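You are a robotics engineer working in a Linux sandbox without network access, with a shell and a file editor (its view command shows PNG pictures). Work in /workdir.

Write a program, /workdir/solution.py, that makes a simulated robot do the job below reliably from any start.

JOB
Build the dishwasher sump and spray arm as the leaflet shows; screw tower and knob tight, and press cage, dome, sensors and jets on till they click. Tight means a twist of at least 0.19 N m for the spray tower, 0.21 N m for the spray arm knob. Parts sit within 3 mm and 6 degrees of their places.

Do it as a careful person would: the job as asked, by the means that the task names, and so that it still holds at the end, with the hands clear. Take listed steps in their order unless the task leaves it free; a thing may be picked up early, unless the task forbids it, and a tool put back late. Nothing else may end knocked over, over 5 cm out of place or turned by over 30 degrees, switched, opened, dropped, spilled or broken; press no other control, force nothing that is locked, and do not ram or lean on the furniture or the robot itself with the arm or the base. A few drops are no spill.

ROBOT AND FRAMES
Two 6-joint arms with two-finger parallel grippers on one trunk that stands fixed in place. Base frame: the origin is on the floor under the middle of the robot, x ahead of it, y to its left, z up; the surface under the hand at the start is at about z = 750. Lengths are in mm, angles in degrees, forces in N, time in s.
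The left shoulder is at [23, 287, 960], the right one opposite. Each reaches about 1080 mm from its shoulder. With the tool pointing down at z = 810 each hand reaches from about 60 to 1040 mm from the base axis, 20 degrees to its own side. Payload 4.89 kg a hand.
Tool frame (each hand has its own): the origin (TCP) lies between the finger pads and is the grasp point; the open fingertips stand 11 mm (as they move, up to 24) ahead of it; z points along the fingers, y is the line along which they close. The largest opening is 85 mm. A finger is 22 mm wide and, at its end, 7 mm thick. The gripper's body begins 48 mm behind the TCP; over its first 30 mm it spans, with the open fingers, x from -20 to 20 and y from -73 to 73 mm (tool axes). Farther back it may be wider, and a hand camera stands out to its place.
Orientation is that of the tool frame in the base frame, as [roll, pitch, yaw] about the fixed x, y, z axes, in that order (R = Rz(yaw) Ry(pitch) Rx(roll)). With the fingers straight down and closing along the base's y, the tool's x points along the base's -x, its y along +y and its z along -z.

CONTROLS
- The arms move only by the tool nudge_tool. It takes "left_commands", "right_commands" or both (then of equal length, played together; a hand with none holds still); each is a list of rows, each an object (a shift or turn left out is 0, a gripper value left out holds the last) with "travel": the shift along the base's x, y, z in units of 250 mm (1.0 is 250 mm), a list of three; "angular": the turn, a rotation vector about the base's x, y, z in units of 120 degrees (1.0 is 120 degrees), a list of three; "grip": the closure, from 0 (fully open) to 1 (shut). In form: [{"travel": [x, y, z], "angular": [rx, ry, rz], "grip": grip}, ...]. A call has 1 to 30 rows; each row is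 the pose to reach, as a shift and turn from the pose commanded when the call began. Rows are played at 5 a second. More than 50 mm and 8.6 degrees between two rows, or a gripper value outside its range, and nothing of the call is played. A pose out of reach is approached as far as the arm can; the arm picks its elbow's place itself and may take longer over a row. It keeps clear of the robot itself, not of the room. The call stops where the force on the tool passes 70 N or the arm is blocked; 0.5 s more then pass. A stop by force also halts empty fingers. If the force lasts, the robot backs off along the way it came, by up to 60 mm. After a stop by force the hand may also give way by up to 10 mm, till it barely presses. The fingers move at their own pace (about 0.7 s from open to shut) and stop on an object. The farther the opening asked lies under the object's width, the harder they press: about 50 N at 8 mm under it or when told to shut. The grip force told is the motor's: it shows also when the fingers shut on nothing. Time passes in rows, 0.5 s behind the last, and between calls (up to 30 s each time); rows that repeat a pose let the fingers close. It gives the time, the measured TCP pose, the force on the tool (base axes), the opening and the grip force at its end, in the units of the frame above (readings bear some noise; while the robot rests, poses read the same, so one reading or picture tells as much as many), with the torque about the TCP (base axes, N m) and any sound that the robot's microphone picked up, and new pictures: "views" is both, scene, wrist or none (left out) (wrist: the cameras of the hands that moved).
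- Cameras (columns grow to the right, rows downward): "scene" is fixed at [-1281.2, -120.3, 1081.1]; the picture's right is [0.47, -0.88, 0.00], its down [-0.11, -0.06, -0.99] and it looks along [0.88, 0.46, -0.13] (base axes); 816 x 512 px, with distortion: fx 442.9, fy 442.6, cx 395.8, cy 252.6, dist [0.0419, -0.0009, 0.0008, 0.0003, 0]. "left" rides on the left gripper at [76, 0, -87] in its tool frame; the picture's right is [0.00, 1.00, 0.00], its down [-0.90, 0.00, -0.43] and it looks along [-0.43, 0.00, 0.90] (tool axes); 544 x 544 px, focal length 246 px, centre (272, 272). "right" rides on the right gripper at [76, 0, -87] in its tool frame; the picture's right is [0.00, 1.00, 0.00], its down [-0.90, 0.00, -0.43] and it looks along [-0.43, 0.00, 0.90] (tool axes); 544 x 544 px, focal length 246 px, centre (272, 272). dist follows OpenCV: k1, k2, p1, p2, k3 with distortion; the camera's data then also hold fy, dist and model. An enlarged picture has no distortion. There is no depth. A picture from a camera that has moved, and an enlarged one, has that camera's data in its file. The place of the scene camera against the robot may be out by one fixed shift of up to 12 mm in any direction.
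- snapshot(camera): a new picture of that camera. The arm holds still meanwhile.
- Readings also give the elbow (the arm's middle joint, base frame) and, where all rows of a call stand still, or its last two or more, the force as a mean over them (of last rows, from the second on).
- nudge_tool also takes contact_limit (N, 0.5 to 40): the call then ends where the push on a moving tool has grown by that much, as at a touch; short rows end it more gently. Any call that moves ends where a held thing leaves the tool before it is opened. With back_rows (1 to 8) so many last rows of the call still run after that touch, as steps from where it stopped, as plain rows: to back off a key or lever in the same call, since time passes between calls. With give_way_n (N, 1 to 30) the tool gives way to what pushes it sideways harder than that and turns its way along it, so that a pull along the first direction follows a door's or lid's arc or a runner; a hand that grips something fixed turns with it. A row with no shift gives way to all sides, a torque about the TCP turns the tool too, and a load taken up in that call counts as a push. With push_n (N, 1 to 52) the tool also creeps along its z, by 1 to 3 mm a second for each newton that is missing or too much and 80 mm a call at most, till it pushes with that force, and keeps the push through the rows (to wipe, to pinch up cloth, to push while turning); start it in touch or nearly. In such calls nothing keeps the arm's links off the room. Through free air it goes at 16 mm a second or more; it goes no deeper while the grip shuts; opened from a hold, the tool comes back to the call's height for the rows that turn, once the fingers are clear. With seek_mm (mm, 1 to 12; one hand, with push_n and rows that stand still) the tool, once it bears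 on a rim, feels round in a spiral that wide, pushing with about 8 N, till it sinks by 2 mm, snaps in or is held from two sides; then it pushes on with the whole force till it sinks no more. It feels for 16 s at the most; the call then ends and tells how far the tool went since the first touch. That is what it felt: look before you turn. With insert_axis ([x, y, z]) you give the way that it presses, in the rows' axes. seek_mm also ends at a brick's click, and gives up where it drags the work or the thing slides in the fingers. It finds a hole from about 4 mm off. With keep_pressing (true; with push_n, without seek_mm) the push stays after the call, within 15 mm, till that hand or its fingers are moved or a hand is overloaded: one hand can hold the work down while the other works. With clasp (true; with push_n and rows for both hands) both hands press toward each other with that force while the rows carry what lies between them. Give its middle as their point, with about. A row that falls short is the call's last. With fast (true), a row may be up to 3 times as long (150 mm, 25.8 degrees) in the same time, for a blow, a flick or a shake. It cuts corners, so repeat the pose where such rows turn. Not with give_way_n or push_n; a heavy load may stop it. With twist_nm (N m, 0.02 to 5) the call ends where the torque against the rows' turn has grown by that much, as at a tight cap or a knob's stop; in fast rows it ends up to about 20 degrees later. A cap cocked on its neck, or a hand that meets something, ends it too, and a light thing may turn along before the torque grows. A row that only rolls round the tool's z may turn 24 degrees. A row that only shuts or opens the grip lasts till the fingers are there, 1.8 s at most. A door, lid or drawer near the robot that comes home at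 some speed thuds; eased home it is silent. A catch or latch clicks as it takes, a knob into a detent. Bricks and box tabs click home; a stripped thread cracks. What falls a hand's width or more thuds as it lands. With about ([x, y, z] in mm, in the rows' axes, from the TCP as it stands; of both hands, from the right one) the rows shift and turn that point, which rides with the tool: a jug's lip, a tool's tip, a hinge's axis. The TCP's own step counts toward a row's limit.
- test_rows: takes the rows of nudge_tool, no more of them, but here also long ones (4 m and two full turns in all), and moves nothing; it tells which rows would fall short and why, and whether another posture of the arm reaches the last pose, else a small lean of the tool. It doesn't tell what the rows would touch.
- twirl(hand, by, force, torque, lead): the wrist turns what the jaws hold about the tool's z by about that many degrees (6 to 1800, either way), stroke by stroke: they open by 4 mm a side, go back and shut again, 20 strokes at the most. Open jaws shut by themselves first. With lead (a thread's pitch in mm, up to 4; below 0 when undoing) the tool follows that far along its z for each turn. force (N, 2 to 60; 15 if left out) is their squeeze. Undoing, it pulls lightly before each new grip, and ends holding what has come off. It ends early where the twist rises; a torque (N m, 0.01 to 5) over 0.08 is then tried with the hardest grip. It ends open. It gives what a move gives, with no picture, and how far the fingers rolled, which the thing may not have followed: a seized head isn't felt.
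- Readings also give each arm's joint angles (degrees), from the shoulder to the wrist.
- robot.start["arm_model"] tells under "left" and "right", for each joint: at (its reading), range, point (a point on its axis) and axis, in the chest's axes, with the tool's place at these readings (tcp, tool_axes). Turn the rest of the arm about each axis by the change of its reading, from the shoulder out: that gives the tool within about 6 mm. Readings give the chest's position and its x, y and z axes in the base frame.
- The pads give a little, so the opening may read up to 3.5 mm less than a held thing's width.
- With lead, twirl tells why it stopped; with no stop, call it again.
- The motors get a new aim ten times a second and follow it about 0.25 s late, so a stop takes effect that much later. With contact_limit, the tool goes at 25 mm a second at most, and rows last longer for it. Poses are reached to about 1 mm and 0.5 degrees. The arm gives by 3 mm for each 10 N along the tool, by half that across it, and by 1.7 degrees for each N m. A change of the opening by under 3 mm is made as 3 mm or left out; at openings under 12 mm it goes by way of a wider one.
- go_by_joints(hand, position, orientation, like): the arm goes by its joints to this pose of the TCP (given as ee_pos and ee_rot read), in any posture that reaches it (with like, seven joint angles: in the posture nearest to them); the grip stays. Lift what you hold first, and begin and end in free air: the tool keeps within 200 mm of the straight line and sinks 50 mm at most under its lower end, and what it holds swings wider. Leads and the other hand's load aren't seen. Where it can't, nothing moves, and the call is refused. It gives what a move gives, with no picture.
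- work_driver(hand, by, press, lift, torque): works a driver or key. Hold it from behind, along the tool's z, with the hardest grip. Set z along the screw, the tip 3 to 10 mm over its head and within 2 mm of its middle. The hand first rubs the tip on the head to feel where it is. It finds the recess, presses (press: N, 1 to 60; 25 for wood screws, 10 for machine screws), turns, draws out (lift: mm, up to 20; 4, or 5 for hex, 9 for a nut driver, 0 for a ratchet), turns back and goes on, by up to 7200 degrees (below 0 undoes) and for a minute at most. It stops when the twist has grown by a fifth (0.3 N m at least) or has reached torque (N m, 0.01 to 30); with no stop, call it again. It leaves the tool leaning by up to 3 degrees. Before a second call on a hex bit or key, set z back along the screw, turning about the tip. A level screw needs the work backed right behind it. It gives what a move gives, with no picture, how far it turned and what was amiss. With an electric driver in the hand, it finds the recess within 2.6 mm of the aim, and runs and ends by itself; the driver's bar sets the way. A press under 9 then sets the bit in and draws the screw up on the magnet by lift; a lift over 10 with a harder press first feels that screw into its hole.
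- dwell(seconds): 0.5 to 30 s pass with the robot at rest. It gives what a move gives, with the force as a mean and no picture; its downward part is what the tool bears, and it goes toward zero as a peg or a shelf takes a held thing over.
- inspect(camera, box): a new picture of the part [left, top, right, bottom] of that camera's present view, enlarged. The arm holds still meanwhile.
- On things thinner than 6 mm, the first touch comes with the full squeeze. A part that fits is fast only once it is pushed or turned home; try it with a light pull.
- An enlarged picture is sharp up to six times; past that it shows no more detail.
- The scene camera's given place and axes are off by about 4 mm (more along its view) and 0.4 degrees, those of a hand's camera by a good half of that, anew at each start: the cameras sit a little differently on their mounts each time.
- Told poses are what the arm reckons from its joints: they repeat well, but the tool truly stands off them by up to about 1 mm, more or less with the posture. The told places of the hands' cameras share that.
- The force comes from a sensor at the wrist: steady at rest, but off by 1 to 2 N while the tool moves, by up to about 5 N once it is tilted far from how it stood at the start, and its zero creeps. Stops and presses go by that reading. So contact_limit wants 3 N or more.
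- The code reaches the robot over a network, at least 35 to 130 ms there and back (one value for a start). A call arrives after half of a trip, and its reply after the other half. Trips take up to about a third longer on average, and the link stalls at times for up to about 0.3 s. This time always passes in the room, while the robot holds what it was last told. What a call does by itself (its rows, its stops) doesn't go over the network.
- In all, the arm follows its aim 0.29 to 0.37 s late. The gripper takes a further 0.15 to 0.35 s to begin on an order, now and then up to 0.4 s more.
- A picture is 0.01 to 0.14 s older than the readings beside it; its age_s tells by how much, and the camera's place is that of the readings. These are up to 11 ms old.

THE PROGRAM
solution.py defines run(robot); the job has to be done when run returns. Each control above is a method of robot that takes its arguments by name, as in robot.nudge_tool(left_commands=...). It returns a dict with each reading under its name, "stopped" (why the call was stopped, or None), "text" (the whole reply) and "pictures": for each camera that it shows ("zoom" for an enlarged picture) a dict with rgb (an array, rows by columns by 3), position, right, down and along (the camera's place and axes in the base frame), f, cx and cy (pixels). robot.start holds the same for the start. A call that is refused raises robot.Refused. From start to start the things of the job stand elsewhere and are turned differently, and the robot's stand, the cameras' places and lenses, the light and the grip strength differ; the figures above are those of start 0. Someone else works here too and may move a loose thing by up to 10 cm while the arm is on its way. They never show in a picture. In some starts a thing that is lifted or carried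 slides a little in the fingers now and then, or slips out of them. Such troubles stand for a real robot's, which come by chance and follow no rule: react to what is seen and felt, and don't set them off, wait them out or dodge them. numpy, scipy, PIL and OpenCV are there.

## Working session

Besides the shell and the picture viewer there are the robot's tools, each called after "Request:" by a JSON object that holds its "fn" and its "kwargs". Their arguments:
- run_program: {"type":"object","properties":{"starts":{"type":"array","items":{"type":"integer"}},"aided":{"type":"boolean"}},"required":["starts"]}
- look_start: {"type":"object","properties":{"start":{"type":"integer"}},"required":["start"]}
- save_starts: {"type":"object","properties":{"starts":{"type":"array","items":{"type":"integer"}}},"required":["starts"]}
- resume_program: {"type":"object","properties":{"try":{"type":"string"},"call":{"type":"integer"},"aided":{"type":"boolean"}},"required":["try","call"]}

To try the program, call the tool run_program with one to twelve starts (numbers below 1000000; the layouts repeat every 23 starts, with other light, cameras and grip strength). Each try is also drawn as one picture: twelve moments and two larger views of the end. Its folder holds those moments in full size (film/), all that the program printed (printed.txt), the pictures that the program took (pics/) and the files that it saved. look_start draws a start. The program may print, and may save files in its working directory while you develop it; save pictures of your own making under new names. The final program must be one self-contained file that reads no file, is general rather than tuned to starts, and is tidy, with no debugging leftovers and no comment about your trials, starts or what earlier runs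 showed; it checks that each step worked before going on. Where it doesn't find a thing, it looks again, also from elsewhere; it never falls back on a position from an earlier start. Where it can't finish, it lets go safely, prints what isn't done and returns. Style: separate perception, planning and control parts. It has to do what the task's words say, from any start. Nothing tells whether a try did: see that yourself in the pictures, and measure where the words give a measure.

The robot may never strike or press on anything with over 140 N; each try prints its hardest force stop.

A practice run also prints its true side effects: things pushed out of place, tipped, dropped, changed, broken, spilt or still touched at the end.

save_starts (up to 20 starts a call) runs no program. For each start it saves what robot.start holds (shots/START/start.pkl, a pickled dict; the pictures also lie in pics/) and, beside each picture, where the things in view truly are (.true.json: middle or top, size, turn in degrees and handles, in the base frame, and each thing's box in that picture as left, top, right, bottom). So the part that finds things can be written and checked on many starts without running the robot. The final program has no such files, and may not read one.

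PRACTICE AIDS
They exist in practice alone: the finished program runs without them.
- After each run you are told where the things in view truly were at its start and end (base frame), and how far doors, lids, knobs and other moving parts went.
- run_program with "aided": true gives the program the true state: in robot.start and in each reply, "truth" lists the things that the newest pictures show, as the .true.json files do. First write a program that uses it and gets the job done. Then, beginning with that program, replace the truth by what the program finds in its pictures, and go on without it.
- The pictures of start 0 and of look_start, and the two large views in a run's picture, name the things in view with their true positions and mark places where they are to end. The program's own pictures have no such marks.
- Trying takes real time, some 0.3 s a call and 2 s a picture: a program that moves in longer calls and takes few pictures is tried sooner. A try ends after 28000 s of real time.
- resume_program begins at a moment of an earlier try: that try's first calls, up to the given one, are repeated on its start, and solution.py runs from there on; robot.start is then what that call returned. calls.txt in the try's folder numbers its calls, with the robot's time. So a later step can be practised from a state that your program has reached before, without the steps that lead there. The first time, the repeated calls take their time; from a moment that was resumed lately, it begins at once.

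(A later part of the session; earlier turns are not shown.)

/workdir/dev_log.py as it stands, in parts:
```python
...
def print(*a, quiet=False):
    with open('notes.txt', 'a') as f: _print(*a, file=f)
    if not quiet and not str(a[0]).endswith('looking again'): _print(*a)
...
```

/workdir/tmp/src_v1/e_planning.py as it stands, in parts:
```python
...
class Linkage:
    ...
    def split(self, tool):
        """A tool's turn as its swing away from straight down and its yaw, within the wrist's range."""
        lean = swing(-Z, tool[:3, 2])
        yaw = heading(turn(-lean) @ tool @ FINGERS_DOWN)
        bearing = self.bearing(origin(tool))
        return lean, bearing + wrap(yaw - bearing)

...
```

Request:
{"fn": "run_program", "kwargs": {"starts": [184,185,186,187,188,189,190,191,192,193,194,205], "aided": false}}

```text
start 184: the program ran to its end; ended at 2410 s after 1142 calls; force stops 0; side effects: none; picture: runs/041_start184/film.png
truly, at the start (base frame, mm): sump housing middle [681.0, -22.0, 784.0], turned -135.0 degrees; check ball middle [903.0, 281.0, 767.0], turned -25.0 degrees; overfill float middle [796.0, 199.0, 768.0], turned -135.0 degrees; sump screen middle [911.0, 116.0, 765.0], turned -45.0 degrees; diverter disc middle [395.0, -224.0, 769.0], turned 107.0 degrees; fine filter middle [551.0, -255.0, 775.0], turned -135.0 degrees; coarse filter middle [487.0, -329.0, 782.0], turned 90.0 degrees; arm bearing ring middle [515.0, -151.0, 762.0], turned -34.0 degrees; lower spray arm middle [799.0, -137.0, 761.0], turned -135.0 degrees; ball cage middle [881.0, 195.0, 770.0], turned -72.0 degrees; float dome middle [752.0, 155.0, 775.0], turned -135.0 degrees; turbidity sensor middle [472.0, -112.0, 773.0], turned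 -179.0 degrees; heat sensor middle [310.0, -189.0, 762.0], turned 137.0 degrees; spray tower middle [609.0, -197.0, 797.0], turned -135.0 degrees; spray arm knob middle [491.0, -204.0, 766.0], turned 65.0 degrees; blue spray jet middle [844.0, 168.0, 765.0], turned 54.0 degrees
truly, at the end (base frame, mm): sump housing middle [683.0, -21.0, 784.0], turned -141.0 degrees; check ball middle [760.0, -8.0, 803.0], turned -103.0 degrees; overfill float middle [723.0, 40.0, 807.0], turned -140.0 degrees; sump screen middle [671.0, -7.0, 793.0], turned -141.0 degrees; fine filter middle [648.0, 22.0, 803.0], turned -139.0 degrees; coarse filter middle [648.0, 21.0, 814.0], turned -140.0 degrees; arm bearing ring middle [697.0, -38.0, 847.0], turned -65.0 degrees; lower spray arm middle [697.0, -38.0, 861.0], turned -139.0 degrees; ball cage middle [761.0, -9.0, 806.0], turned -78.0 degrees; float dome middle [724.0, 40.0, 808.0], turned -126.0 degrees; turbidity sensor middle [655.0, -95.0, 804.0], turned -140.0 degrees; heat sensor middle [615.0, -51.0, 800.0], turned 39.0 degrees; spray tower middle [697.0, -38.0, 838.0], turned 75.0 degrees; spray arm knob middle [697.0, -38.0, 877.0], turned 156.0 degrees; blue spray jet middle [625.0, -100.0, 873.0], turned -38.0 degrees; blue spray jet middle [769.0, 24.0, 873.0], turned 43.0 degrees
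orange jet: it has moved; looking again
orange jet: it has moved; looking again
orange jet: it had to be pushed clear; looking again
orange jet: it has moved; looking again
orange jet: it has moved; looking again
orange jet: it had to be pushed clear; looking again
orange jet: the arm did not get to its goal; looking again
blue jet: it has moved; looking again
All parts are fitted.

start 185: the program ran to its end; ended at 1623 s after 813 calls; force stops 0; side effects: none; picture: runs/041_start185/film.png
truly, at the start (base frame, mm): sump housing middle [614.0, 48.0, 784.0], turned -135.0 degrees; check ball middle [900.0, 271.0, 767.0], turned 103.0 degrees; overfill float middle [735.0, 284.0, 768.0], turned -147.0 degrees; sump screen middle [830.0, 179.0, 765.0], turned -57.0 degrees; diverter disc middle [315.0, -161.0, 769.0], turned 147.0 degrees; fine filter middle [481.0, -184.0, 775.0], turned -135.0 degrees; coarse filter middle [423.0, -242.0, 782.0], turned -135.0 degrees; arm bearing ring middle [457.0, -95.0, 762.0], turned -135.0 degrees; lower spray arm middle [728.0, -67.0, 761.0], turned -135.0 degrees; ball cage middle [782.0, 339.0, 770.0], turned 157.0 degrees; float dome middle [683.0, 250.0, 775.0], turned -147.0 degrees; turbidity sensor middle [343.0, -115.0, 773.0], turned -125.0 degrees; heat sensor middle [305.0, -55.0, 759.0], turned 168.0 degrees; spray tower middle [539.0, -126.0, 797.0], turned -135.0 degrees; spray arm knob middle [399.0, -153.0, 766.0], turned -135.0 degrees; blue spray jet middle [861.0, 323.0, 765.0], turned 28.0 degrees
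truly, at the end (base frame, mm): sump housing middle [614.0, 48.0, 784.0], turned -135.0 degrees; check ball middle [691.0, 67.0, 803.0], turned 28.0 degrees; overfill float middle [648.0, 112.0, 807.0], turned -148.0 degrees; sump screen middle [601.0, 61.0, 793.0], turned -135.0 degrees; diverter disc middle [629.0, 32.0, 811.0], turned -132.0 degrees; fine filter middle [576.0, 87.0, 803.0], turned -135.0 degrees; coarse filter middle [575.0, 88.0, 814.0], turned -135.0 degrees; arm bearing ring middle [630.0, 32.0, 847.0], turned -169.0 degrees; lower spray arm middle [629.0, 31.0, 861.0], turned 45.0 degrees; ball cage middle [690.0, 67.0, 806.0], turned 157.0 degrees; float dome middle [648.0, 113.0, 808.0], turned -179.0 degrees; turbidity sensor middle [594.0, -29.0, 804.0], turned -134.0 degrees; heat sensor middle [549.0, 11.0, 800.0], turned -134.0 degrees; spray tower middle [630.0, 32.0, 838.0], turned 87.0 degrees; spray arm knob middle [630.0, 32.0, 877.0], turned -36.0 degrees; blue spray jet middle [697.0, 99.0, 872.0], turned 28.0 degrees
All parts are fitted.

start 186: the program ran to its end; ended at 1912 s after 931 calls; force stops 0; side effects: none; picture: runs/041_start186/film.png
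truly, at the start (base frame, mm): sump housing middle [600.0, 57.0, 784.0], turned -138.0 degrees; check ball middle [902.0, 283.0, 767.0], turned 74.0 degrees; overfill float middle [716.0, 272.0, 768.0], turned -75.0 degrees; sump screen middle [840.0, 187.0, 765.0], turned -45.0 degrees; diverter disc middle [320.0, -136.0, 769.0], turned -135.0 degrees; fine filter middle [481.0, -184.0, 775.0], turned -135.0 degrees; coarse filter middle [423.0, -242.0, 782.0], turned -135.0 degrees; arm bearing ring middle [457.0, -95.0, 762.0], turned -135.0 degrees; lower spray arm middle [722.0, -77.0, 761.0], turned -134.0 degrees; ball cage middle [768.0, 312.0, 770.0], turned -135.0 degrees; float dome middle [682.0, 226.0, 775.0], turned -135.0 degrees; turbidity sensor middle [430.0, -20.0, 773.0], turned -135.0 degrees; heat sensor middle [373.0, -76.0, 770.0], turned -135.0 degrees; spray tower middle [539.0, -126.0, 797.0], turned -135.0 degrees; spray arm knob middle [372.0, -191.0, 766.0], turned -20.0 degrees; blue spray jet middle [731.0, 348.0, 757.0], turned -56.0 degrees
truly, at the end (base frame, mm): sump housing middle [600.0, 56.0, 784.0], turned -138.0 degrees; check ball middle [677.0, 72.0, 803.0], turned -17.0 degrees; overfill float middle [637.0, 119.0, 807.0], turned -75.0 degrees; sump screen middle [587.0, 70.0, 793.0], turned -138.0 degrees; coarse filter middle [562.0, 98.0, 814.0], turned -137.0 degrees; lower spray arm middle [615.0, 39.0, 861.0], turned -138.0 degrees; ball cage middle [677.0, 72.0, 806.0], turned -136.0 degrees; float dome middle [637.0, 120.0, 808.0], turned -166.0 degrees; turbidity sensor middle [576.0, -19.0, 804.0], turned -138.0 degrees; heat sensor middle [533.0, 23.0, 800.0], turned -135.0 degrees; spray tower middle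 [615.0, 40.0, 838.0], turned 92.0 degrees; spray arm knob middle [615.0, 40.0, 877.0], turned 86.0 degrees; blue spray jet middle [544.0, -24.0, 872.0], turned -147.0 degrees; blue spray jet middle [685.0, 103.0, 872.0], turned 101.0 degrees; orange spray jet middle [485.0, -78.0, 872.0], turned -43.0 degrees; orange spray jet middle [744.0, 157.0, 872.0], turned -109.0 degrees
coarse filter: it slipped out of the fingers; looking again
coarse filter: the fingers did not close on it as they should; looking again
coarse filter: a closer look does not show it; looking again
coarse filter: a closer look does not show it; looking again
All parts are fitted.

start 187: the program ran to its end; ended at 1810 s after 941 calls; force stops 0; side effects: none; picture: runs/041_start187/film.png
truly, at the start (base frame, mm): sump housing middle [612.0, -12.0, 784.0], turned -135.0 degrees; check ball middle [815.0, 305.0, 767.0], turned -34.0 degrees; overfill float middle [725.0, 199.0, 768.0], turned -135.0 degrees; sump screen middle [840.0, 116.0, 765.0], turned -45.0 degrees; diverter disc middle [315.0, -192.0, 769.0], turned -24.0 degrees; fine filter middle [481.0, -255.0, 775.0], turned -135.0 degrees; coarse filter middle [423.0, -313.0, 782.0], turned -135.0 degrees; arm bearing ring middle [377.0, -177.0, 762.0], turned 136.0 degrees; lower spray arm middle [723.0, -141.0, 761.0], turned -135.0 degrees; ball cage middle [758.0, 260.0, 770.0], turned -117.0 degrees; float dome middle [682.0, 156.0, 775.0], turned -135.0 degrees; turbidity sensor middle [352.0, -98.0, 766.0], turned -78.0 degrees; heat sensor middle [472.0, -356.0, 759.0], turned -65.0 degrees; spray tower middle [539.0, -197.0, 797.0], turned -135.0 degrees; spray arm knob middle [399.0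, -223.0, 766.0], turned -135.0 degrees; blue spray jet middle [828.0, 264.0, 765.0], turned -56.0 degrees
truly, at the end (base frame, mm): sump housing middle [612.0, -12.0, 784.0], turned -135.0 degrees; check ball middle [687.0, 7.0, 803.0], turned -127.0 degrees; overfill float middle [646.0, 54.0, 807.0], turned -135.0 degrees; sump screen middle [598.0, 1.0, 793.0], turned -135.0 degrees; fine filter middle [572.0, 28.0, 803.0], turned -143.0 degrees; coarse filter middle [572.0, 28.0, 814.0], turned -135.0 degrees; arm bearing ring middle [627.0, -27.0, 847.0], turned 104.0 degrees; lower spray arm middle [627.0, -28.0, 861.0], turned 46.0 degrees; ball cage middle [688.0, 8.0, 806.0], turned -118.0 degrees; float dome middle [645.0, 53.0, 808.0], turned -149.0 degrees; turbidity sensor middle [592.0, -88.0, 804.0], turned -137.0 degrees; heat sensor middle [547.0, -49.0, 800.0], turned -134.0 degrees; spray tower middle [627.0, -27.0, 838.0], turned 83.0 degrees; spray arm knob middle [627.0, -27.0, 877.0], turned -42.0 degrees; blue spray jet middle [693.0, 40.0, 872.0], turned 5.0 degrees; blue spray jet middle [561.0, -96.0, 872.0], turned 150.0 degrees
making room for the orange jet: it slipped out of the fingers; looking again
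orange jet: it slipped out of the fingers; looking again
All parts are fitted.

start 188: the program ran to its end; ended at 1743 s after 852 calls; force stops 0; side effects: none; picture: runs/041_start188/film.png
truly, at the start (base frame, mm): sump housing middle [651.0, 89.0, 784.0], turned -134.0 degrees; check ball middle [853.0, 365.0, 767.0], turned -157.0 degrees; overfill float middle [742.0, 316.0, 768.0], turned 122.0 degrees; sump screen middle [875.0, 222.0, 765.0], turned -45.0 degrees; diverter disc middle [361.0, -77.0, 769.0], turned -143.0 degrees; fine filter middle [516.0, -149.0, 775.0], turned -135.0 degrees; coarse filter middle [458.0, -207.0, 782.0], turned -135.0 degrees; arm bearing ring middle [492.0, -60.0, 762.0], turned -135.0 degrees; lower spray arm middle [764.0, -31.0, 761.0], turned -135.0 degrees; ball cage middle [803.0, 348.0, 770.0], turned -135.0 degrees; float dome middle [766.0, 235.0, 775.0], turned 139.0 degrees; turbidity sensor middle [465.0, 15.0, 773.0], turned -135.0 degrees; heat sensor middle [411.0, 40.0, 759.0], turned 163.0 degrees; spray tower middle [574.0, -91.0, 797.0], turned -135.0 degrees; spray arm knob middle [433.0, -140.0, 766.0], turned -94.0 degrees; blue spray jet middle [930.0, 310.0, 765.0], turned 131.0 degrees
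truly, at the end (base frame, mm): sump housing middle [650.0, 88.0, 784.0], turned -135.0 degrees; check ball middle [727.0, 108.0, 803.0], turned -142.0 degrees; overfill float middle [684.0, 154.0, 807.0], turned 121.0 degrees; sump screen middle [638.0, 101.0, 793.0], turned -135.0 degrees; fine filter middle [611.0, 128.0, 803.0], turned -135.0 degrees; coarse filter middle [611.0, 128.0, 814.0], turned -134.0 degrees; lower spray arm middle [667.0, 72.0, 861.0], turned 46.0 degrees; ball cage middle [727.0, 109.0, 806.0], turned -136.0 degrees; float dome middle [684.0, 154.0, 808.0], turned 108.0 degrees; turbidity sensor middle [631.0, 12.0, 804.0], turned -135.0 degrees; heat sensor middle [586.0, 51.0, 800.0], turned 45.0 degrees; spray tower middle [666.0, 73.0, 838.0], turned 88.0 degrees; spray arm knob middle [666.0, 73.0, 877.0], turned 6.0 degrees; blue spray jet middle [601.0, 4.0, 872.0], turned -34.0 degrees; blue spray jet middle [732.0, 141.0, 872.0], turned 53.0 degrees; orange spray jet middle [787.0, 199.0, 872.0], turned 154.0 degrees
orange jet: it had to be pushed clear; looking again
All parts are fitted.

start 189: the program ran to its end; ended at 1562 s after 800 calls; force stops 0; side effects: none; picture: runs/041_start189/film.png
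truly, at the start (base frame, mm): sump housing middle [686.0, 60.0, 784.0], turned -135.0 degrees; check ball middle [915.0, 343.0, 767.0], turned -69.0 degrees; overfill float middle [876.0, 258.0, 768.0], turned 165.0 degrees; sump screen middle [911.0, 187.0, 765.0], turned -45.0 degrees; diverter disc middle [391.0, -112.0, 769.0], turned -21.0 degrees; fine filter middle [552.0, -185.0, 775.0], turned -135.0 degrees; coarse filter middle [495.0, -243.0, 782.0], turned -135.0 degrees; arm bearing ring middle [528.0, -96.0, 762.0], turned -135.0 degrees; lower spray arm middle [787.0, -93.0, 761.0], turned -136.0 degrees; ball cage middle [792.0, 294.0, 770.0], turned 75.0 degrees; float dome middle [752.0, 226.0, 775.0], turned -135.0 degrees; turbidity sensor middle [500.0, -21.0, 773.0], turned -135.0 degrees; heat sensor middle [453.0, 7.0, 759.0], turned 124.0 degrees; spray tower middle [610.0, -126.0, 797.0], turned -135.0 degrees; spray arm knob middle [478.0, -117.0, 766.0], turned 33.0 degrees; blue spray jet middle [859.0, 314.0, 765.0], turned -143.0 degrees
truly, at the end (base frame, mm): sump housing middle [686.0, 60.0, 784.0], turned -135.0 degrees; check ball middle [763.0, 79.0, 803.0], turned -159.0 degrees; overfill float middle [720.0, 125.0, 807.0], turned 165.0 degrees; sump screen middle [672.0, 73.0, 793.0], turned -135.0 degrees; fine filter middle [647.0, 100.0, 803.0], turned -135.0 degrees; coarse filter middle [646.0, 99.0, 814.0], turned 45.0 degrees; arm bearing ring middle [702.0, 44.0, 847.0], turned -170.0 degrees; lower spray arm middle [701.0, 44.0, 861.0], turned 45.0 degrees; ball cage middle [762.0, 79.0, 806.0], turned 75.0 degrees; float dome middle [720.0, 125.0, 808.0], turned -150.0 degrees; turbidity sensor middle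 [666.0, -17.0, 804.0], turned -136.0 degrees; heat sensor middle [621.0, 23.0, 800.0], turned -134.0 degrees; spray tower middle [702.0, 44.0, 838.0], turned 87.0 degrees; spray arm knob middle [702.0, 44.0, 877.0], turned 128.0 degrees; blue spray jet middle [634.0, -24.0, 872.0], turned 126.0 degrees; blue spray jet middle [768.0, 111.0, 872.0], turned -45.0 degrees
orange jet: the arm did not get to its goal; looking again
All parts are fitted.

start 190: the program ran to its end; ended at 1612 s after 828 calls; force stops 0; side effects: none; picture: runs/041_start190/film.png
truly, at the start (base frame, mm): sump housing middle [637.0, 158.0, 784.0], turned -137.0 degrees; check ball middle [867.0, 458.0, 767.0], turned 10.0 degrees; overfill float middle [949.0, 369.0, 768.0], turned -3.0 degrees; sump screen middle [870.0, 296.0, 765.0], turned -45.0 degrees; diverter disc middle [361.0, -47.0, 769.0], turned 66.0 degrees; fine filter middle [506.0, -69.0, 775.0], turned 80.0 degrees; coarse filter middle [445.0, -148.0, 782.0], turned 165.0 degrees; arm bearing ring middle [430.0, 18.0, 762.0], turned 50.0 degrees; lower spray arm middle [745.0, 12.0, 761.0], turned -134.0 degrees; ball cage middle [778.0, 424.0, 770.0], turned 125.0 degrees; float dome middle [712.0, 335.0, 775.0], turned -135.0 degrees; turbidity sensor middle [470.0, 67.0, 773.0], turned 77.0 degrees; heat sensor middle [366.0, 18.0, 767.0], turned -152.0 degrees; spray tower middle [574.0, -20.0, 797.0], turned -135.0 degrees; spray arm knob middle [434.0, -47.0, 766.0], turned -135.0 degrees; blue spray jet middle [728.0, 381.0, 765.0], turned -94.0 degrees
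truly, at the end (base frame, mm): sump housing middle [637.0, 158.0, 784.0], turned -137.0 degrees; check ball middle [715.0, 174.0, 803.0], turned -80.0 degrees; overfill float middle [674.0, 221.0, 807.0], turned -63.0 degrees; sump screen middle [624.0, 171.0, 793.0], turned -137.0 degrees; fine filter middle [599.0, 199.0, 803.0], turned 80.0 degrees; coarse filter middle [600.0, 200.0, 814.0], turned -137.0 degrees; lower spray arm middle [652.0, 142.0, 861.0], turned -137.0 degrees; ball cage middle [714.0, 175.0, 806.0], turned 126.0 degrees; float dome middle [674.0, 221.0, 808.0], turned -151.0 degrees; turbidity sensor middle [615.0, 82.0, 804.0], turned 43.0 degrees; heat sensor middle [571.0, 123.0, 800.0], turned 43.0 degrees; spray tower middle [652.0, 142.0, 838.0], turned 96.0 degrees; spray arm knob middle [652.0, 142.0, 877.0], turned -29.0 degrees; blue spray jet middle [721.0, 207.0, 872.0], turned -4.0 degrees; blue spray jet middle [583.0, 77.0, 872.0], turned 61.0 degrees; orange spray jet middle [524.0, 22.0, 873.0], turned 2.0 degrees
All parts are fitted.

start 191: the program ran to its end; ended at 2036 s after 1000 calls; force stops 0; side effects: none; picture: runs/041_start191/film.png
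truly, at the start (base frame, mm): sump housing middle [706.0, 26.0, 784.0], turned -133.0 degrees; check ball middle [1002.0, 245.0, 767.0], turned -16.0 degrees; overfill float middle [832.0, 235.0, 768.0], turned -135.0 degrees; sump screen middle [946.0, 151.0, 765.0], turned -45.0 degrees; diverter disc middle [437.0, -151.0, 769.0], turned -15.0 degrees; fine filter middle [573.0, -199.0, 775.0], turned 136.0 degrees; coarse filter middle [542.0, -284.0, 782.0], turned -42.0 degrees; arm bearing ring middle [561.0, -116.0, 762.0], turned -152.0 degrees; lower spray arm middle [871.0, -77.0, 761.0], turned -135.0 degrees; ball cage middle [874.0, 277.0, 770.0], turned -135.0 degrees; float dome middle [788.0, 191.0, 775.0], turned -135.0 degrees; turbidity sensor middle [513.0, -86.0, 773.0], turned -13.0 degrees; heat sensor middle [631.0, -225.0, 767.0], turned -97.0 degrees; spray tower middle [645.0, -161.0, 797.0], turned -135.0 degrees; spray arm knob middle [505.0, -188.0, 766.0], turned -135.0 degrees; blue spray jet middle [891.0, 334.0, 765.0], turned -140.0 degrees
truly, at the end (base frame, mm): sump housing middle [710.0, 27.0, 784.0], turned -142.0 degrees; check ball middle [789.0, 37.0, 803.0], turned -82.0 degrees; overfill float middle [752.0, 87.0, 807.0], turned -143.0 degrees; sump screen middle [698.0, 42.0, 793.0], turned -141.0 degrees; diverter disc middle [724.0, 10.0, 811.0], turned -142.0 degrees; fine filter middle [676.0, 70.0, 803.0], turned 129.0 degrees; coarse filter middle [674.0, 70.0, 814.0], turned 39.0 degrees; arm bearing ring middle [724.0, 9.0, 847.0], turned 173.0 degrees; lower spray arm middle [724.0, 10.0, 861.0], turned 39.0 degrees; ball cage middle [789.0, 37.0, 806.0], turned -144.0 degrees; float dome middle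 [752.0, 87.0, 808.0], turned -176.0 degrees; turbidity sensor middle [681.0, -46.0, 804.0], turned 38.0 degrees; heat sensor middle [641.0, -1.0, 800.0], turned 39.0 degrees; spray tower middle [724.0, 10.0, 838.0], turned 73.0 degrees; spray arm knob middle [724.0, 10.0, 877.0], turned -45.0 degrees; blue spray jet middle [797.0, 70.0, 873.0], turned -58.0 degrees
heat sensor: it slipped out of the fingers; looking again
bearing ring: it slipped out of the fingers; looking again
orange jet: the arm did not get to its goal; looking again
orange jet: the arm did not get to its goal; looking again
All parts are fitted.

start 192: the program ran to its end; ended at 1796 s after 901 calls; force stops 0; side effects: none; picture: runs/041_start192/film.png
truly, at the start (base frame, mm): sump housing middle [614.0, 48.0, 784.0], turned -135.0 degrees; check ball middle [791.0, 372.0, 767.0], turned -142.0 degrees; overfill float middle [736.0, 279.0, 768.0], turned 130.0 degrees; sump screen middle [840.0, 187.0, 765.0], turned -45.0 degrees; diverter disc middle [316.0, -158.0, 769.0], turned -24.0 degrees; fine filter middle [481.0, -184.0, 775.0], turned -135.0 degrees; coarse filter middle [423.0, -242.0, 782.0], turned -135.0 degrees; arm bearing ring middle [457.0, -95.0, 762.0], turned -135.0 degrees; lower spray arm middle [728.0, -67.0, 761.0], turned -135.0 degrees; ball cage middle [768.0, 312.0, 770.0], turned -135.0 degrees; float dome middle [682.0, 226.0, 775.0], turned -135.0 degrees; spray tower middle [539.0, -126.0, 797.0], turned -135.0 degrees; spray arm knob middle [378.0, -134.0, 766.0], turned 94.0 degrees; blue spray jet middle [825.0, 327.0, 765.0], turned 137.0 degrees; blue spray jet middle [764.0, 227.0, 765.0], turned -135.0 degrees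; orange spray jet middle [726.0, 189.0, 765.0], turned -135.0 degrees
truly, at the end (base frame, mm): sump housing middle [615.0, 48.0, 784.0], turned -139.0 degrees; check ball middle [691.0, 63.0, 803.0], turned -157.0 degrees; overfill float middle [653.0, 110.0, 807.0], turned 98.0 degrees; sump screen middle [602.0, 61.0, 793.0], turned -139.0 degrees; fine filter middle [578.0, 89.0, 803.0], turned -138.0 degrees; coarse filter middle [577.0, 88.0, 814.0], turned 43.0 degrees; lower spray arm middle [629.0, 31.0, 861.0], turned 42.0 degrees; ball cage middle [692.0, 63.0, 806.0], turned -139.0 degrees; float dome middle [653.0, 110.0, 808.0], turned -168.0 degrees; turbidity sensor middle [590.0, -27.0, 804.0], turned -139.0 degrees; heat sensor middle [548.0, 15.0, 800.0], turned 42.0 degrees; spray tower middle [629.0, 31.0, 838.0], turned 84.0 degrees; spray arm knob middle [629.0, 31.0, 877.0], turned -40.0 degrees; blue spray jet middle [559.0, -32.0, 873.0], turned 44.0 degrees; blue spray jet middle [700.0, 95.0, 873.0], turned -48.0 degrees; orange spray jet middle [499.0, -86.0, 873.0], turned 108.0 degrees
knob: it slipped out of the fingers; looking again
All parts are fitted.

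start 193: the program ran to its end; ended at 1467 s after 777 calls; force stops 0; side effects: none; picture: runs/041_start193/film.png
truly, at the start (base frame, mm): sump housing middle [645.0, -64.0, 784.0], turned -135.0 degrees; check ball middle [944.0, 181.0, 767.0], turned 134.0 degrees; overfill float middle [739.0, 169.0, 768.0], turned 87.0 degrees; sump screen middle [884.0, 90.0, 765.0], turned -33.0 degrees; diverter disc middle [355.0, -242.0, 769.0], turned -135.0 degrees; fine filter middle [526.0, -300.0, 775.0], turned 154.0 degrees; coarse filter middle [410.0, -283.0, 782.0], turned -45.0 degrees; arm bearing ring middle [492.0, -201.0, 762.0], turned -135.0 degrees; lower spray arm middle [764.0, -173.0, 761.0], turned -135.0 degrees; ball cage middle [787.0, 199.0, 770.0], turned -123.0 degrees; float dome middle [721.0, 96.0, 775.0], turned -123.0 degrees; turbidity sensor middle [456.0, -148.0, 773.0], turned -3.0 degrees; heat sensor middle [409.0, -182.0, 770.0], turned -135.0 degrees; spray tower middle [574.0, -232.0, 797.0], turned -135.0 degrees; spray arm knob middle [445.0, -230.0, 766.0], turned 136.0 degrees; blue spray jet middle [862.0, 236.0, 765.0], turned -173.0 degrees
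truly, at the end (base frame, mm): sump housing middle [645.0, -64.0, 784.0], turned -135.0 degrees; check ball middle [722.0, -45.0, 803.0], turned 45.0 degrees; overfill float middle [679.0, 1.0, 807.0], turned 87.0 degrees; sump screen middle [631.0, -51.0, 793.0], turned -135.0 degrees; fine filter middle [606.0, -24.0, 803.0], turned 108.0 degrees; coarse filter middle [606.0, -24.0, 814.0], turned -135.0 degrees; arm bearing ring middle [661.0, -80.0, 847.0], turned -174.0 degrees; lower spray arm middle [661.0, -80.0, 861.0], turned 46.0 degrees; ball cage middle [721.0, -44.0, 806.0], turned -124.0 degrees; float dome middle [679.0, 1.0, 808.0], turned -153.0 degrees; turbidity sensor middle [626.0, -141.0, 804.0], turned 46.0 degrees; heat sensor middle [580.0, -101.0, 800.0], turned -134.0 degrees; spray tower middle [661.0, -80.0, 838.0], turned 72.0 degrees; spray arm knob middle [661.0, -80.0, 877.0], turned -136.0 degrees; blue spray jet middle [594.0, -148.0, 872.0], turned -8.0 degrees; blue spray jet middle [727.0, -12.0, 872.0], turned -123.0 degrees
bearing ring: it has moved; looking again
All parts are fitted.

start 194: the program ran to its end; ended at 1720 s after 852 calls; force stops 0; side effects: none; picture: runs/041_start194/film.png
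truly, at the start (base frame, mm): sump housing middle [589.0, 80.0, 784.0], turned -132.0 degrees; check ball middle [771.0, 412.0, 767.0], turned 31.0 degrees; overfill float middle [682.0, 290.0, 768.0], turned 127.0 degrees; sump screen middle [806.0, 220.0, 765.0], turned -45.0 degrees; diverter disc middle [255.0, -104.0, 769.0], turned 75.0 degrees; fine filter middle [340.0, -132.0, 775.0], turned -25.0 degrees; coarse filter middle [388.0, -223.0, 782.0], turned -161.0 degrees; arm bearing ring middle [421.0, -59.0, 762.0], turned -135.0 degrees; lower spray arm middle [693.0, -31.0, 761.0], turned -135.0 degrees; ball cage middle [724.0, 330.0, 770.0], turned 63.0 degrees; float dome middle [648.0, 259.0, 775.0], turned -135.0 degrees; turbidity sensor middle [385.0, -16.0, 773.0], turned 136.0 degrees; heat sensor middle [308.0, 22.0, 762.0], turned 137.0 degrees; spray tower middle [503.0, -91.0, 797.0], turned -135.0 degrees; spray arm knob middle [369.0, -71.0, 766.0], turned 48.0 degrees; blue spray jet middle [795.0, 365.0, 765.0], turned -48.0 degrees
truly, at the end (base frame, mm): sump housing middle [589.0, 80.0, 784.0], turned -132.0 degrees; check ball middle [665.0, 104.0, 803.0], turned -89.0 degrees; overfill float middle [619.0, 147.0, 807.0], turned 82.0 degrees; sump screen middle [574.0, 93.0, 793.0], turned -132.0 degrees; coarse filter middle [548.0, 119.0, 814.0], turned -132.0 degrees; lower spray arm middle [605.0, 65.0, 861.0], turned 49.0 degrees; ball cage middle [664.0, 104.0, 806.0], turned 62.0 degrees; float dome middle [619.0, 147.0, 808.0], turned -165.0 degrees; turbidity sensor middle [573.0, 3.0, 804.0], turned 48.0 degrees; heat sensor middle [526.0, 40.0, 800.0], turned 50.0 degrees; spray tower middle [605.0, 66.0,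 838.0], turned 88.0 degrees; spray arm knob middle [605.0, 66.0, 877.0], turned 146.0 degrees; blue spray jet middle [668.0, 136.0, 872.0], turned 72.0 degrees; blue spray jet middle [542.0, -6.0, 872.0], turned 136.0 degrees; orange spray jet middle [721.0, 196.0, 872.0], turned -150.0 degrees; orange spray jet middle [489.0, -66.0, 872.0], turned 151.0 degrees
heat sensor: it is not where it was; looking again
All parts are fitted.

start 205: the program ran to its end; ended at 1860 s after 926 calls; force stops 0; side effects: none; picture: runs/041_start205/film.png
truly, at the start (base frame, mm): sump housing middle [634.0, -39.0, 784.0], turned -135.0 degrees; check ball middle [943.0, 171.0, 767.0], turned 63.0 degrees; overfill float middle [761.0, 164.0, 768.0], turned -135.0 degrees; sump screen middle [875.0, 81.0, 765.0], turned -45.0 degrees; diverter disc middle [354.0, -215.0, 769.0], turned 172.0 degrees; fine filter middle [516.0, -290.0, 775.0], turned -135.0 degrees; coarse filter middle [458.0, -348.0, 782.0], turned -135.0 degrees; arm bearing ring middle [500.0, -211.0, 762.0], turned 38.0 degrees; lower spray arm middle [763.0, -176.0, 761.0], turned -134.0 degrees; ball cage middle [803.0, 206.0, 770.0], turned -135.0 degrees; float dome middle [728.0, 133.0, 775.0], turned 45.0 degrees; turbidity sensor middle [451.0, -139.0, 773.0], turned 25.0 degrees; heat sensor middle [404.0, -165.0, 767.0], turned -88.0 degrees; spray tower middle [574.0, -232.0, 797.0], turned -135.0 degrees; spray arm knob middle [412.0, -265.0, 766.0], turned -175.0 degrees; blue spray jet middle [881.0, 271.0, 757.0], turned -169.0 degrees
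truly, at the end (base frame, mm): sump housing middle [637.0, -37.0, 784.0], turned -145.0 degrees; check ball middle [715.0, -29.0, 803.0], turned -21.0 degrees; overfill float middle [681.0, 22.0, 807.0], turned 170.0 degrees; sump screen middle [626.0, -21.0, 793.0], turned -144.0 degrees; fine filter middle [604.0, 8.0, 803.0], turned -144.0 degrees; coarse filter middle [603.0, 8.0, 814.0], turned -143.0 degrees; arm bearing ring middle [650.0, -55.0, 847.0], turned 2.0 degrees; lower spray arm middle [649.0, -55.0, 861.0], turned -144.0 degrees; ball cage middle [716.0, -30.0, 806.0], turned -146.0 degrees; float dome middle [682.0, 22.0, 808.0], turned 64.0 degrees; turbidity sensor middle [604.0, -109.0, 804.0], turned 35.0 degrees; heat sensor middle [567.0, -62.0, 800.0], turned -145.0 degrees; spray tower middle [650.0, -55.0, 838.0], turned 64.0 degrees; spray arm knob middle [650.0, -55.0, 877.0], turned -88.0 degrees; blue spray jet middle [726.0, 0.0, 873.0], turned -179.0 degrees; blue spray jet middle [572.0, -111.0, 873.0], turned 95.0 degrees
dome: it slipped out of the fingers; looking again
diverter disc: it slipped out of the fingers; looking again
All parts are fitted.
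```

```bash
cd /workdir && cmp solution.py tmp/final_v1.py && echo same && ls runs | tail -15 && ls runs/041_start184 && ls runs/041_start184/pics | tail -8 && wc -l solution.py
```

```text
same
039_start182
039_start183
040_start182
041_start184
041_start185
041_start186
041_start187
041_start188
041_start189
041_start190
041_start191
041_start192
041_start193
041_start194
041_start205
calls.txt
film
film.png
pics
printed.txt
solution.py
984_zoom.json
984_zoom.png
987_zoom.json
987_zoom.png
989_zoom.json
989_zoom.png
996_zoom.json
996_zoom.png
2578 solution.py
```

```bash
cd /workdir && cat runs/041_start184/printed.txt | head -150
```

```text
orange jet: it has moved; looking again
orange jet: it has moved; looking again
orange jet: it had to be pushed clear; looking again
orange jet: it has moved; looking again
orange jet: it has moved; looking again
orange jet: it had to be pushed clear; looking again
orange jet: the arm did not get to its goal; looking again
blue jet: it has moved; looking again
All parts are fitted.
```

View /workdir/runs/041_start184/film.png

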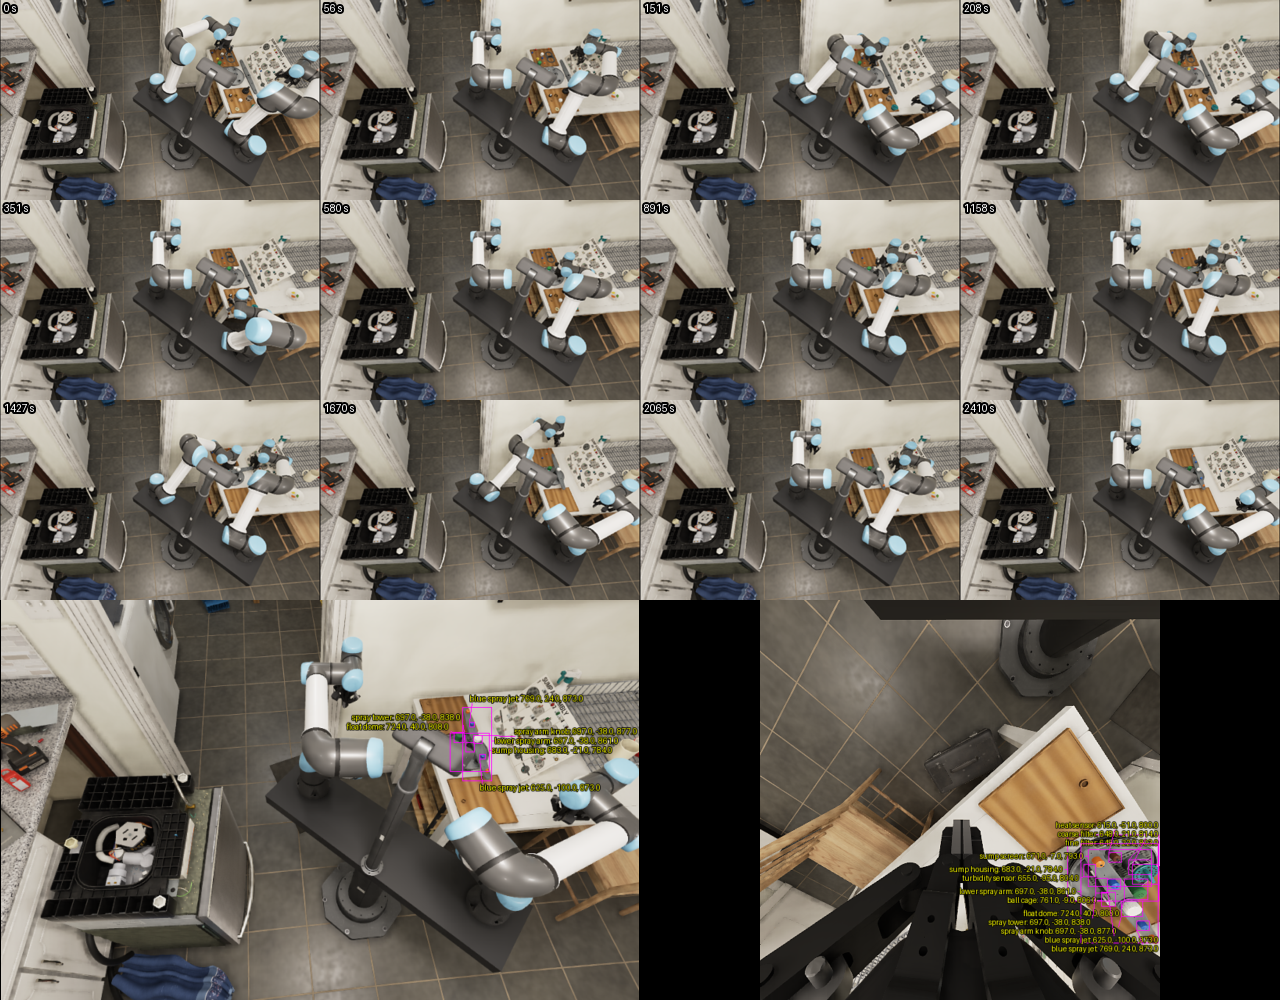

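```bash
cd /workdir && for s in 184 185 186 187 188 189 190 191 192 193 194 205; do echo $s $(ls runs/041_start$s/pics/*.png | sed 's/.*\///' | sort -n | tail -4 | tr '\n' ' '); done; ls runs/041_start184/film; tail -20 runs/041_start184/calls.txt
```

```text
184 1168_zoom.png 1170_zoom.png 1190_zoom.png 1203_zoom.png
185 831_zoom.png 833_zoom.png 853_zoom.png 867_zoom.png
186 953_zoom.png 955_zoom.png 974_zoom.png 990_zoom.png
187 964_zoom.png 967_zoom.png 985_zoom.png 998_zoom.png
188 869_zoom.png 871_zoom.png 892_zoom.png 909_zoom.png
189 817_zoom.png 819_zoom.png 840_zoom.png 854_zoom.png
190 847_zoom.png 849_zoom.png 869_zoom.png 884_zoom.png
191 1021_zoom.png 1023_zoom.png 1043_zoom.png 1059_zoom.png
192 922_zoom.png 924_zoom.png 944_zoom.png 959_zoom.png
193 795_zoom.png 797_zoom.png 814_zoom.png 831_zoom.png
194 871_zoom.png 873_zoom.png 891_zoom.png 906_zoom.png
205 946_zoom.png 949_zoom.png 968_zoom.png 983_zoom.png
00_0s.png
01_56s.png
02_151s.png
03_208s.png
04_351s.png
05_580s.png
06_891s.png
07_1158s.png
08_1427s.png
09_1670s.png
10_2065s.png
11_2410s.png
1123 2342.4 s nudge_tool
1124 2344.1 s nudge_tool
1125 2348.5 s nudge_tool
1126 2348.6 s inspect
1127 2362.9 s nudge_tool
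1128 2367.7 s nudge_tool
1129 2369.4 s nudge_tool
1130 2372.7 s nudge_tool
1131 2374.2 s nudge_tool
1132 2375.8 s nudge_tool
1133 2377.3 s nudge_tool
1134 2378.8 s nudge_tool
1135 2382.1 s nudge_tool
1136 2387.1 s nudge_tool
1137 2388.8 s nudge_tool
1138 2393.1 s nudge_tool
1139 2393.2 s inspect
1140 2407.2 s nudge_tool
1141 2408.8 s nudge_tool
1142 2410.3 s nudge_tool
```

```bash
cd /workdir && cat > tmp/montage_last.py <<'EOF'
import sys, glob, os
from PIL import Image, ImageDraw
run = sys.argv[1]; out = sys.argv[2]; starts = sys.argv[3:]
ims=[]
for s in starts:
    fs = sorted(glob.glob(f'runs/{run}_start{s}/pics/*.png'), key=lambda f:int(os.path.basename(f).split('_')[0]))
    im = Image.open(fs[-1]).convert('RGB'); print(s, fs[-1], im.size)
    im.thumbnail((600,600)); ImageDraw.Draw(im).text((5,5), s, fill=(255,255,0)); ims.append(im)
W=3; H=(len(ims)+W-1)//W
M=Image.new('RGB',(600*W,600*H))
for i,im in enumerate(ims): M.paste(im,((i%W)*600,(i//W)*600))
M.save(out)
EOF
python3 tmp/montage_last.py 041 tmp/last041a.png 184 185 186 187 188 189; python3 tmp/montage_last.py 041 tmp/last041b.png 190 191 192 193 194 205
```

```text
184 runs/041_start184/pics/1203_zoom.png (544, 544)
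185 runs/041_start185/pics/867_zoom.png (544, 544)
186 runs/041_start186/pics/990_zoom.png (544, 544)
187 runs/041_start187/pics/998_zoom.png (544, 544)
188 runs/041_start188/pics/909_zoom.png (544, 544)
189 runs/041_start189/pics/854_zoom.png (544, 544)
190 runs/041_start190/pics/884_zoom.png (544, 544)
191 runs/041_start191/pics/1059_zoom.png (544, 544)
192 runs/041_start192/pics/959_zoom.png (544, 544)
193 runs/041_start193/pics/831_zoom.png (544, 544)
194 runs/041_start194/pics/906_zoom.png (544, 544)
205 runs/041_start205/pics/983_zoom.png (544, 544)
```

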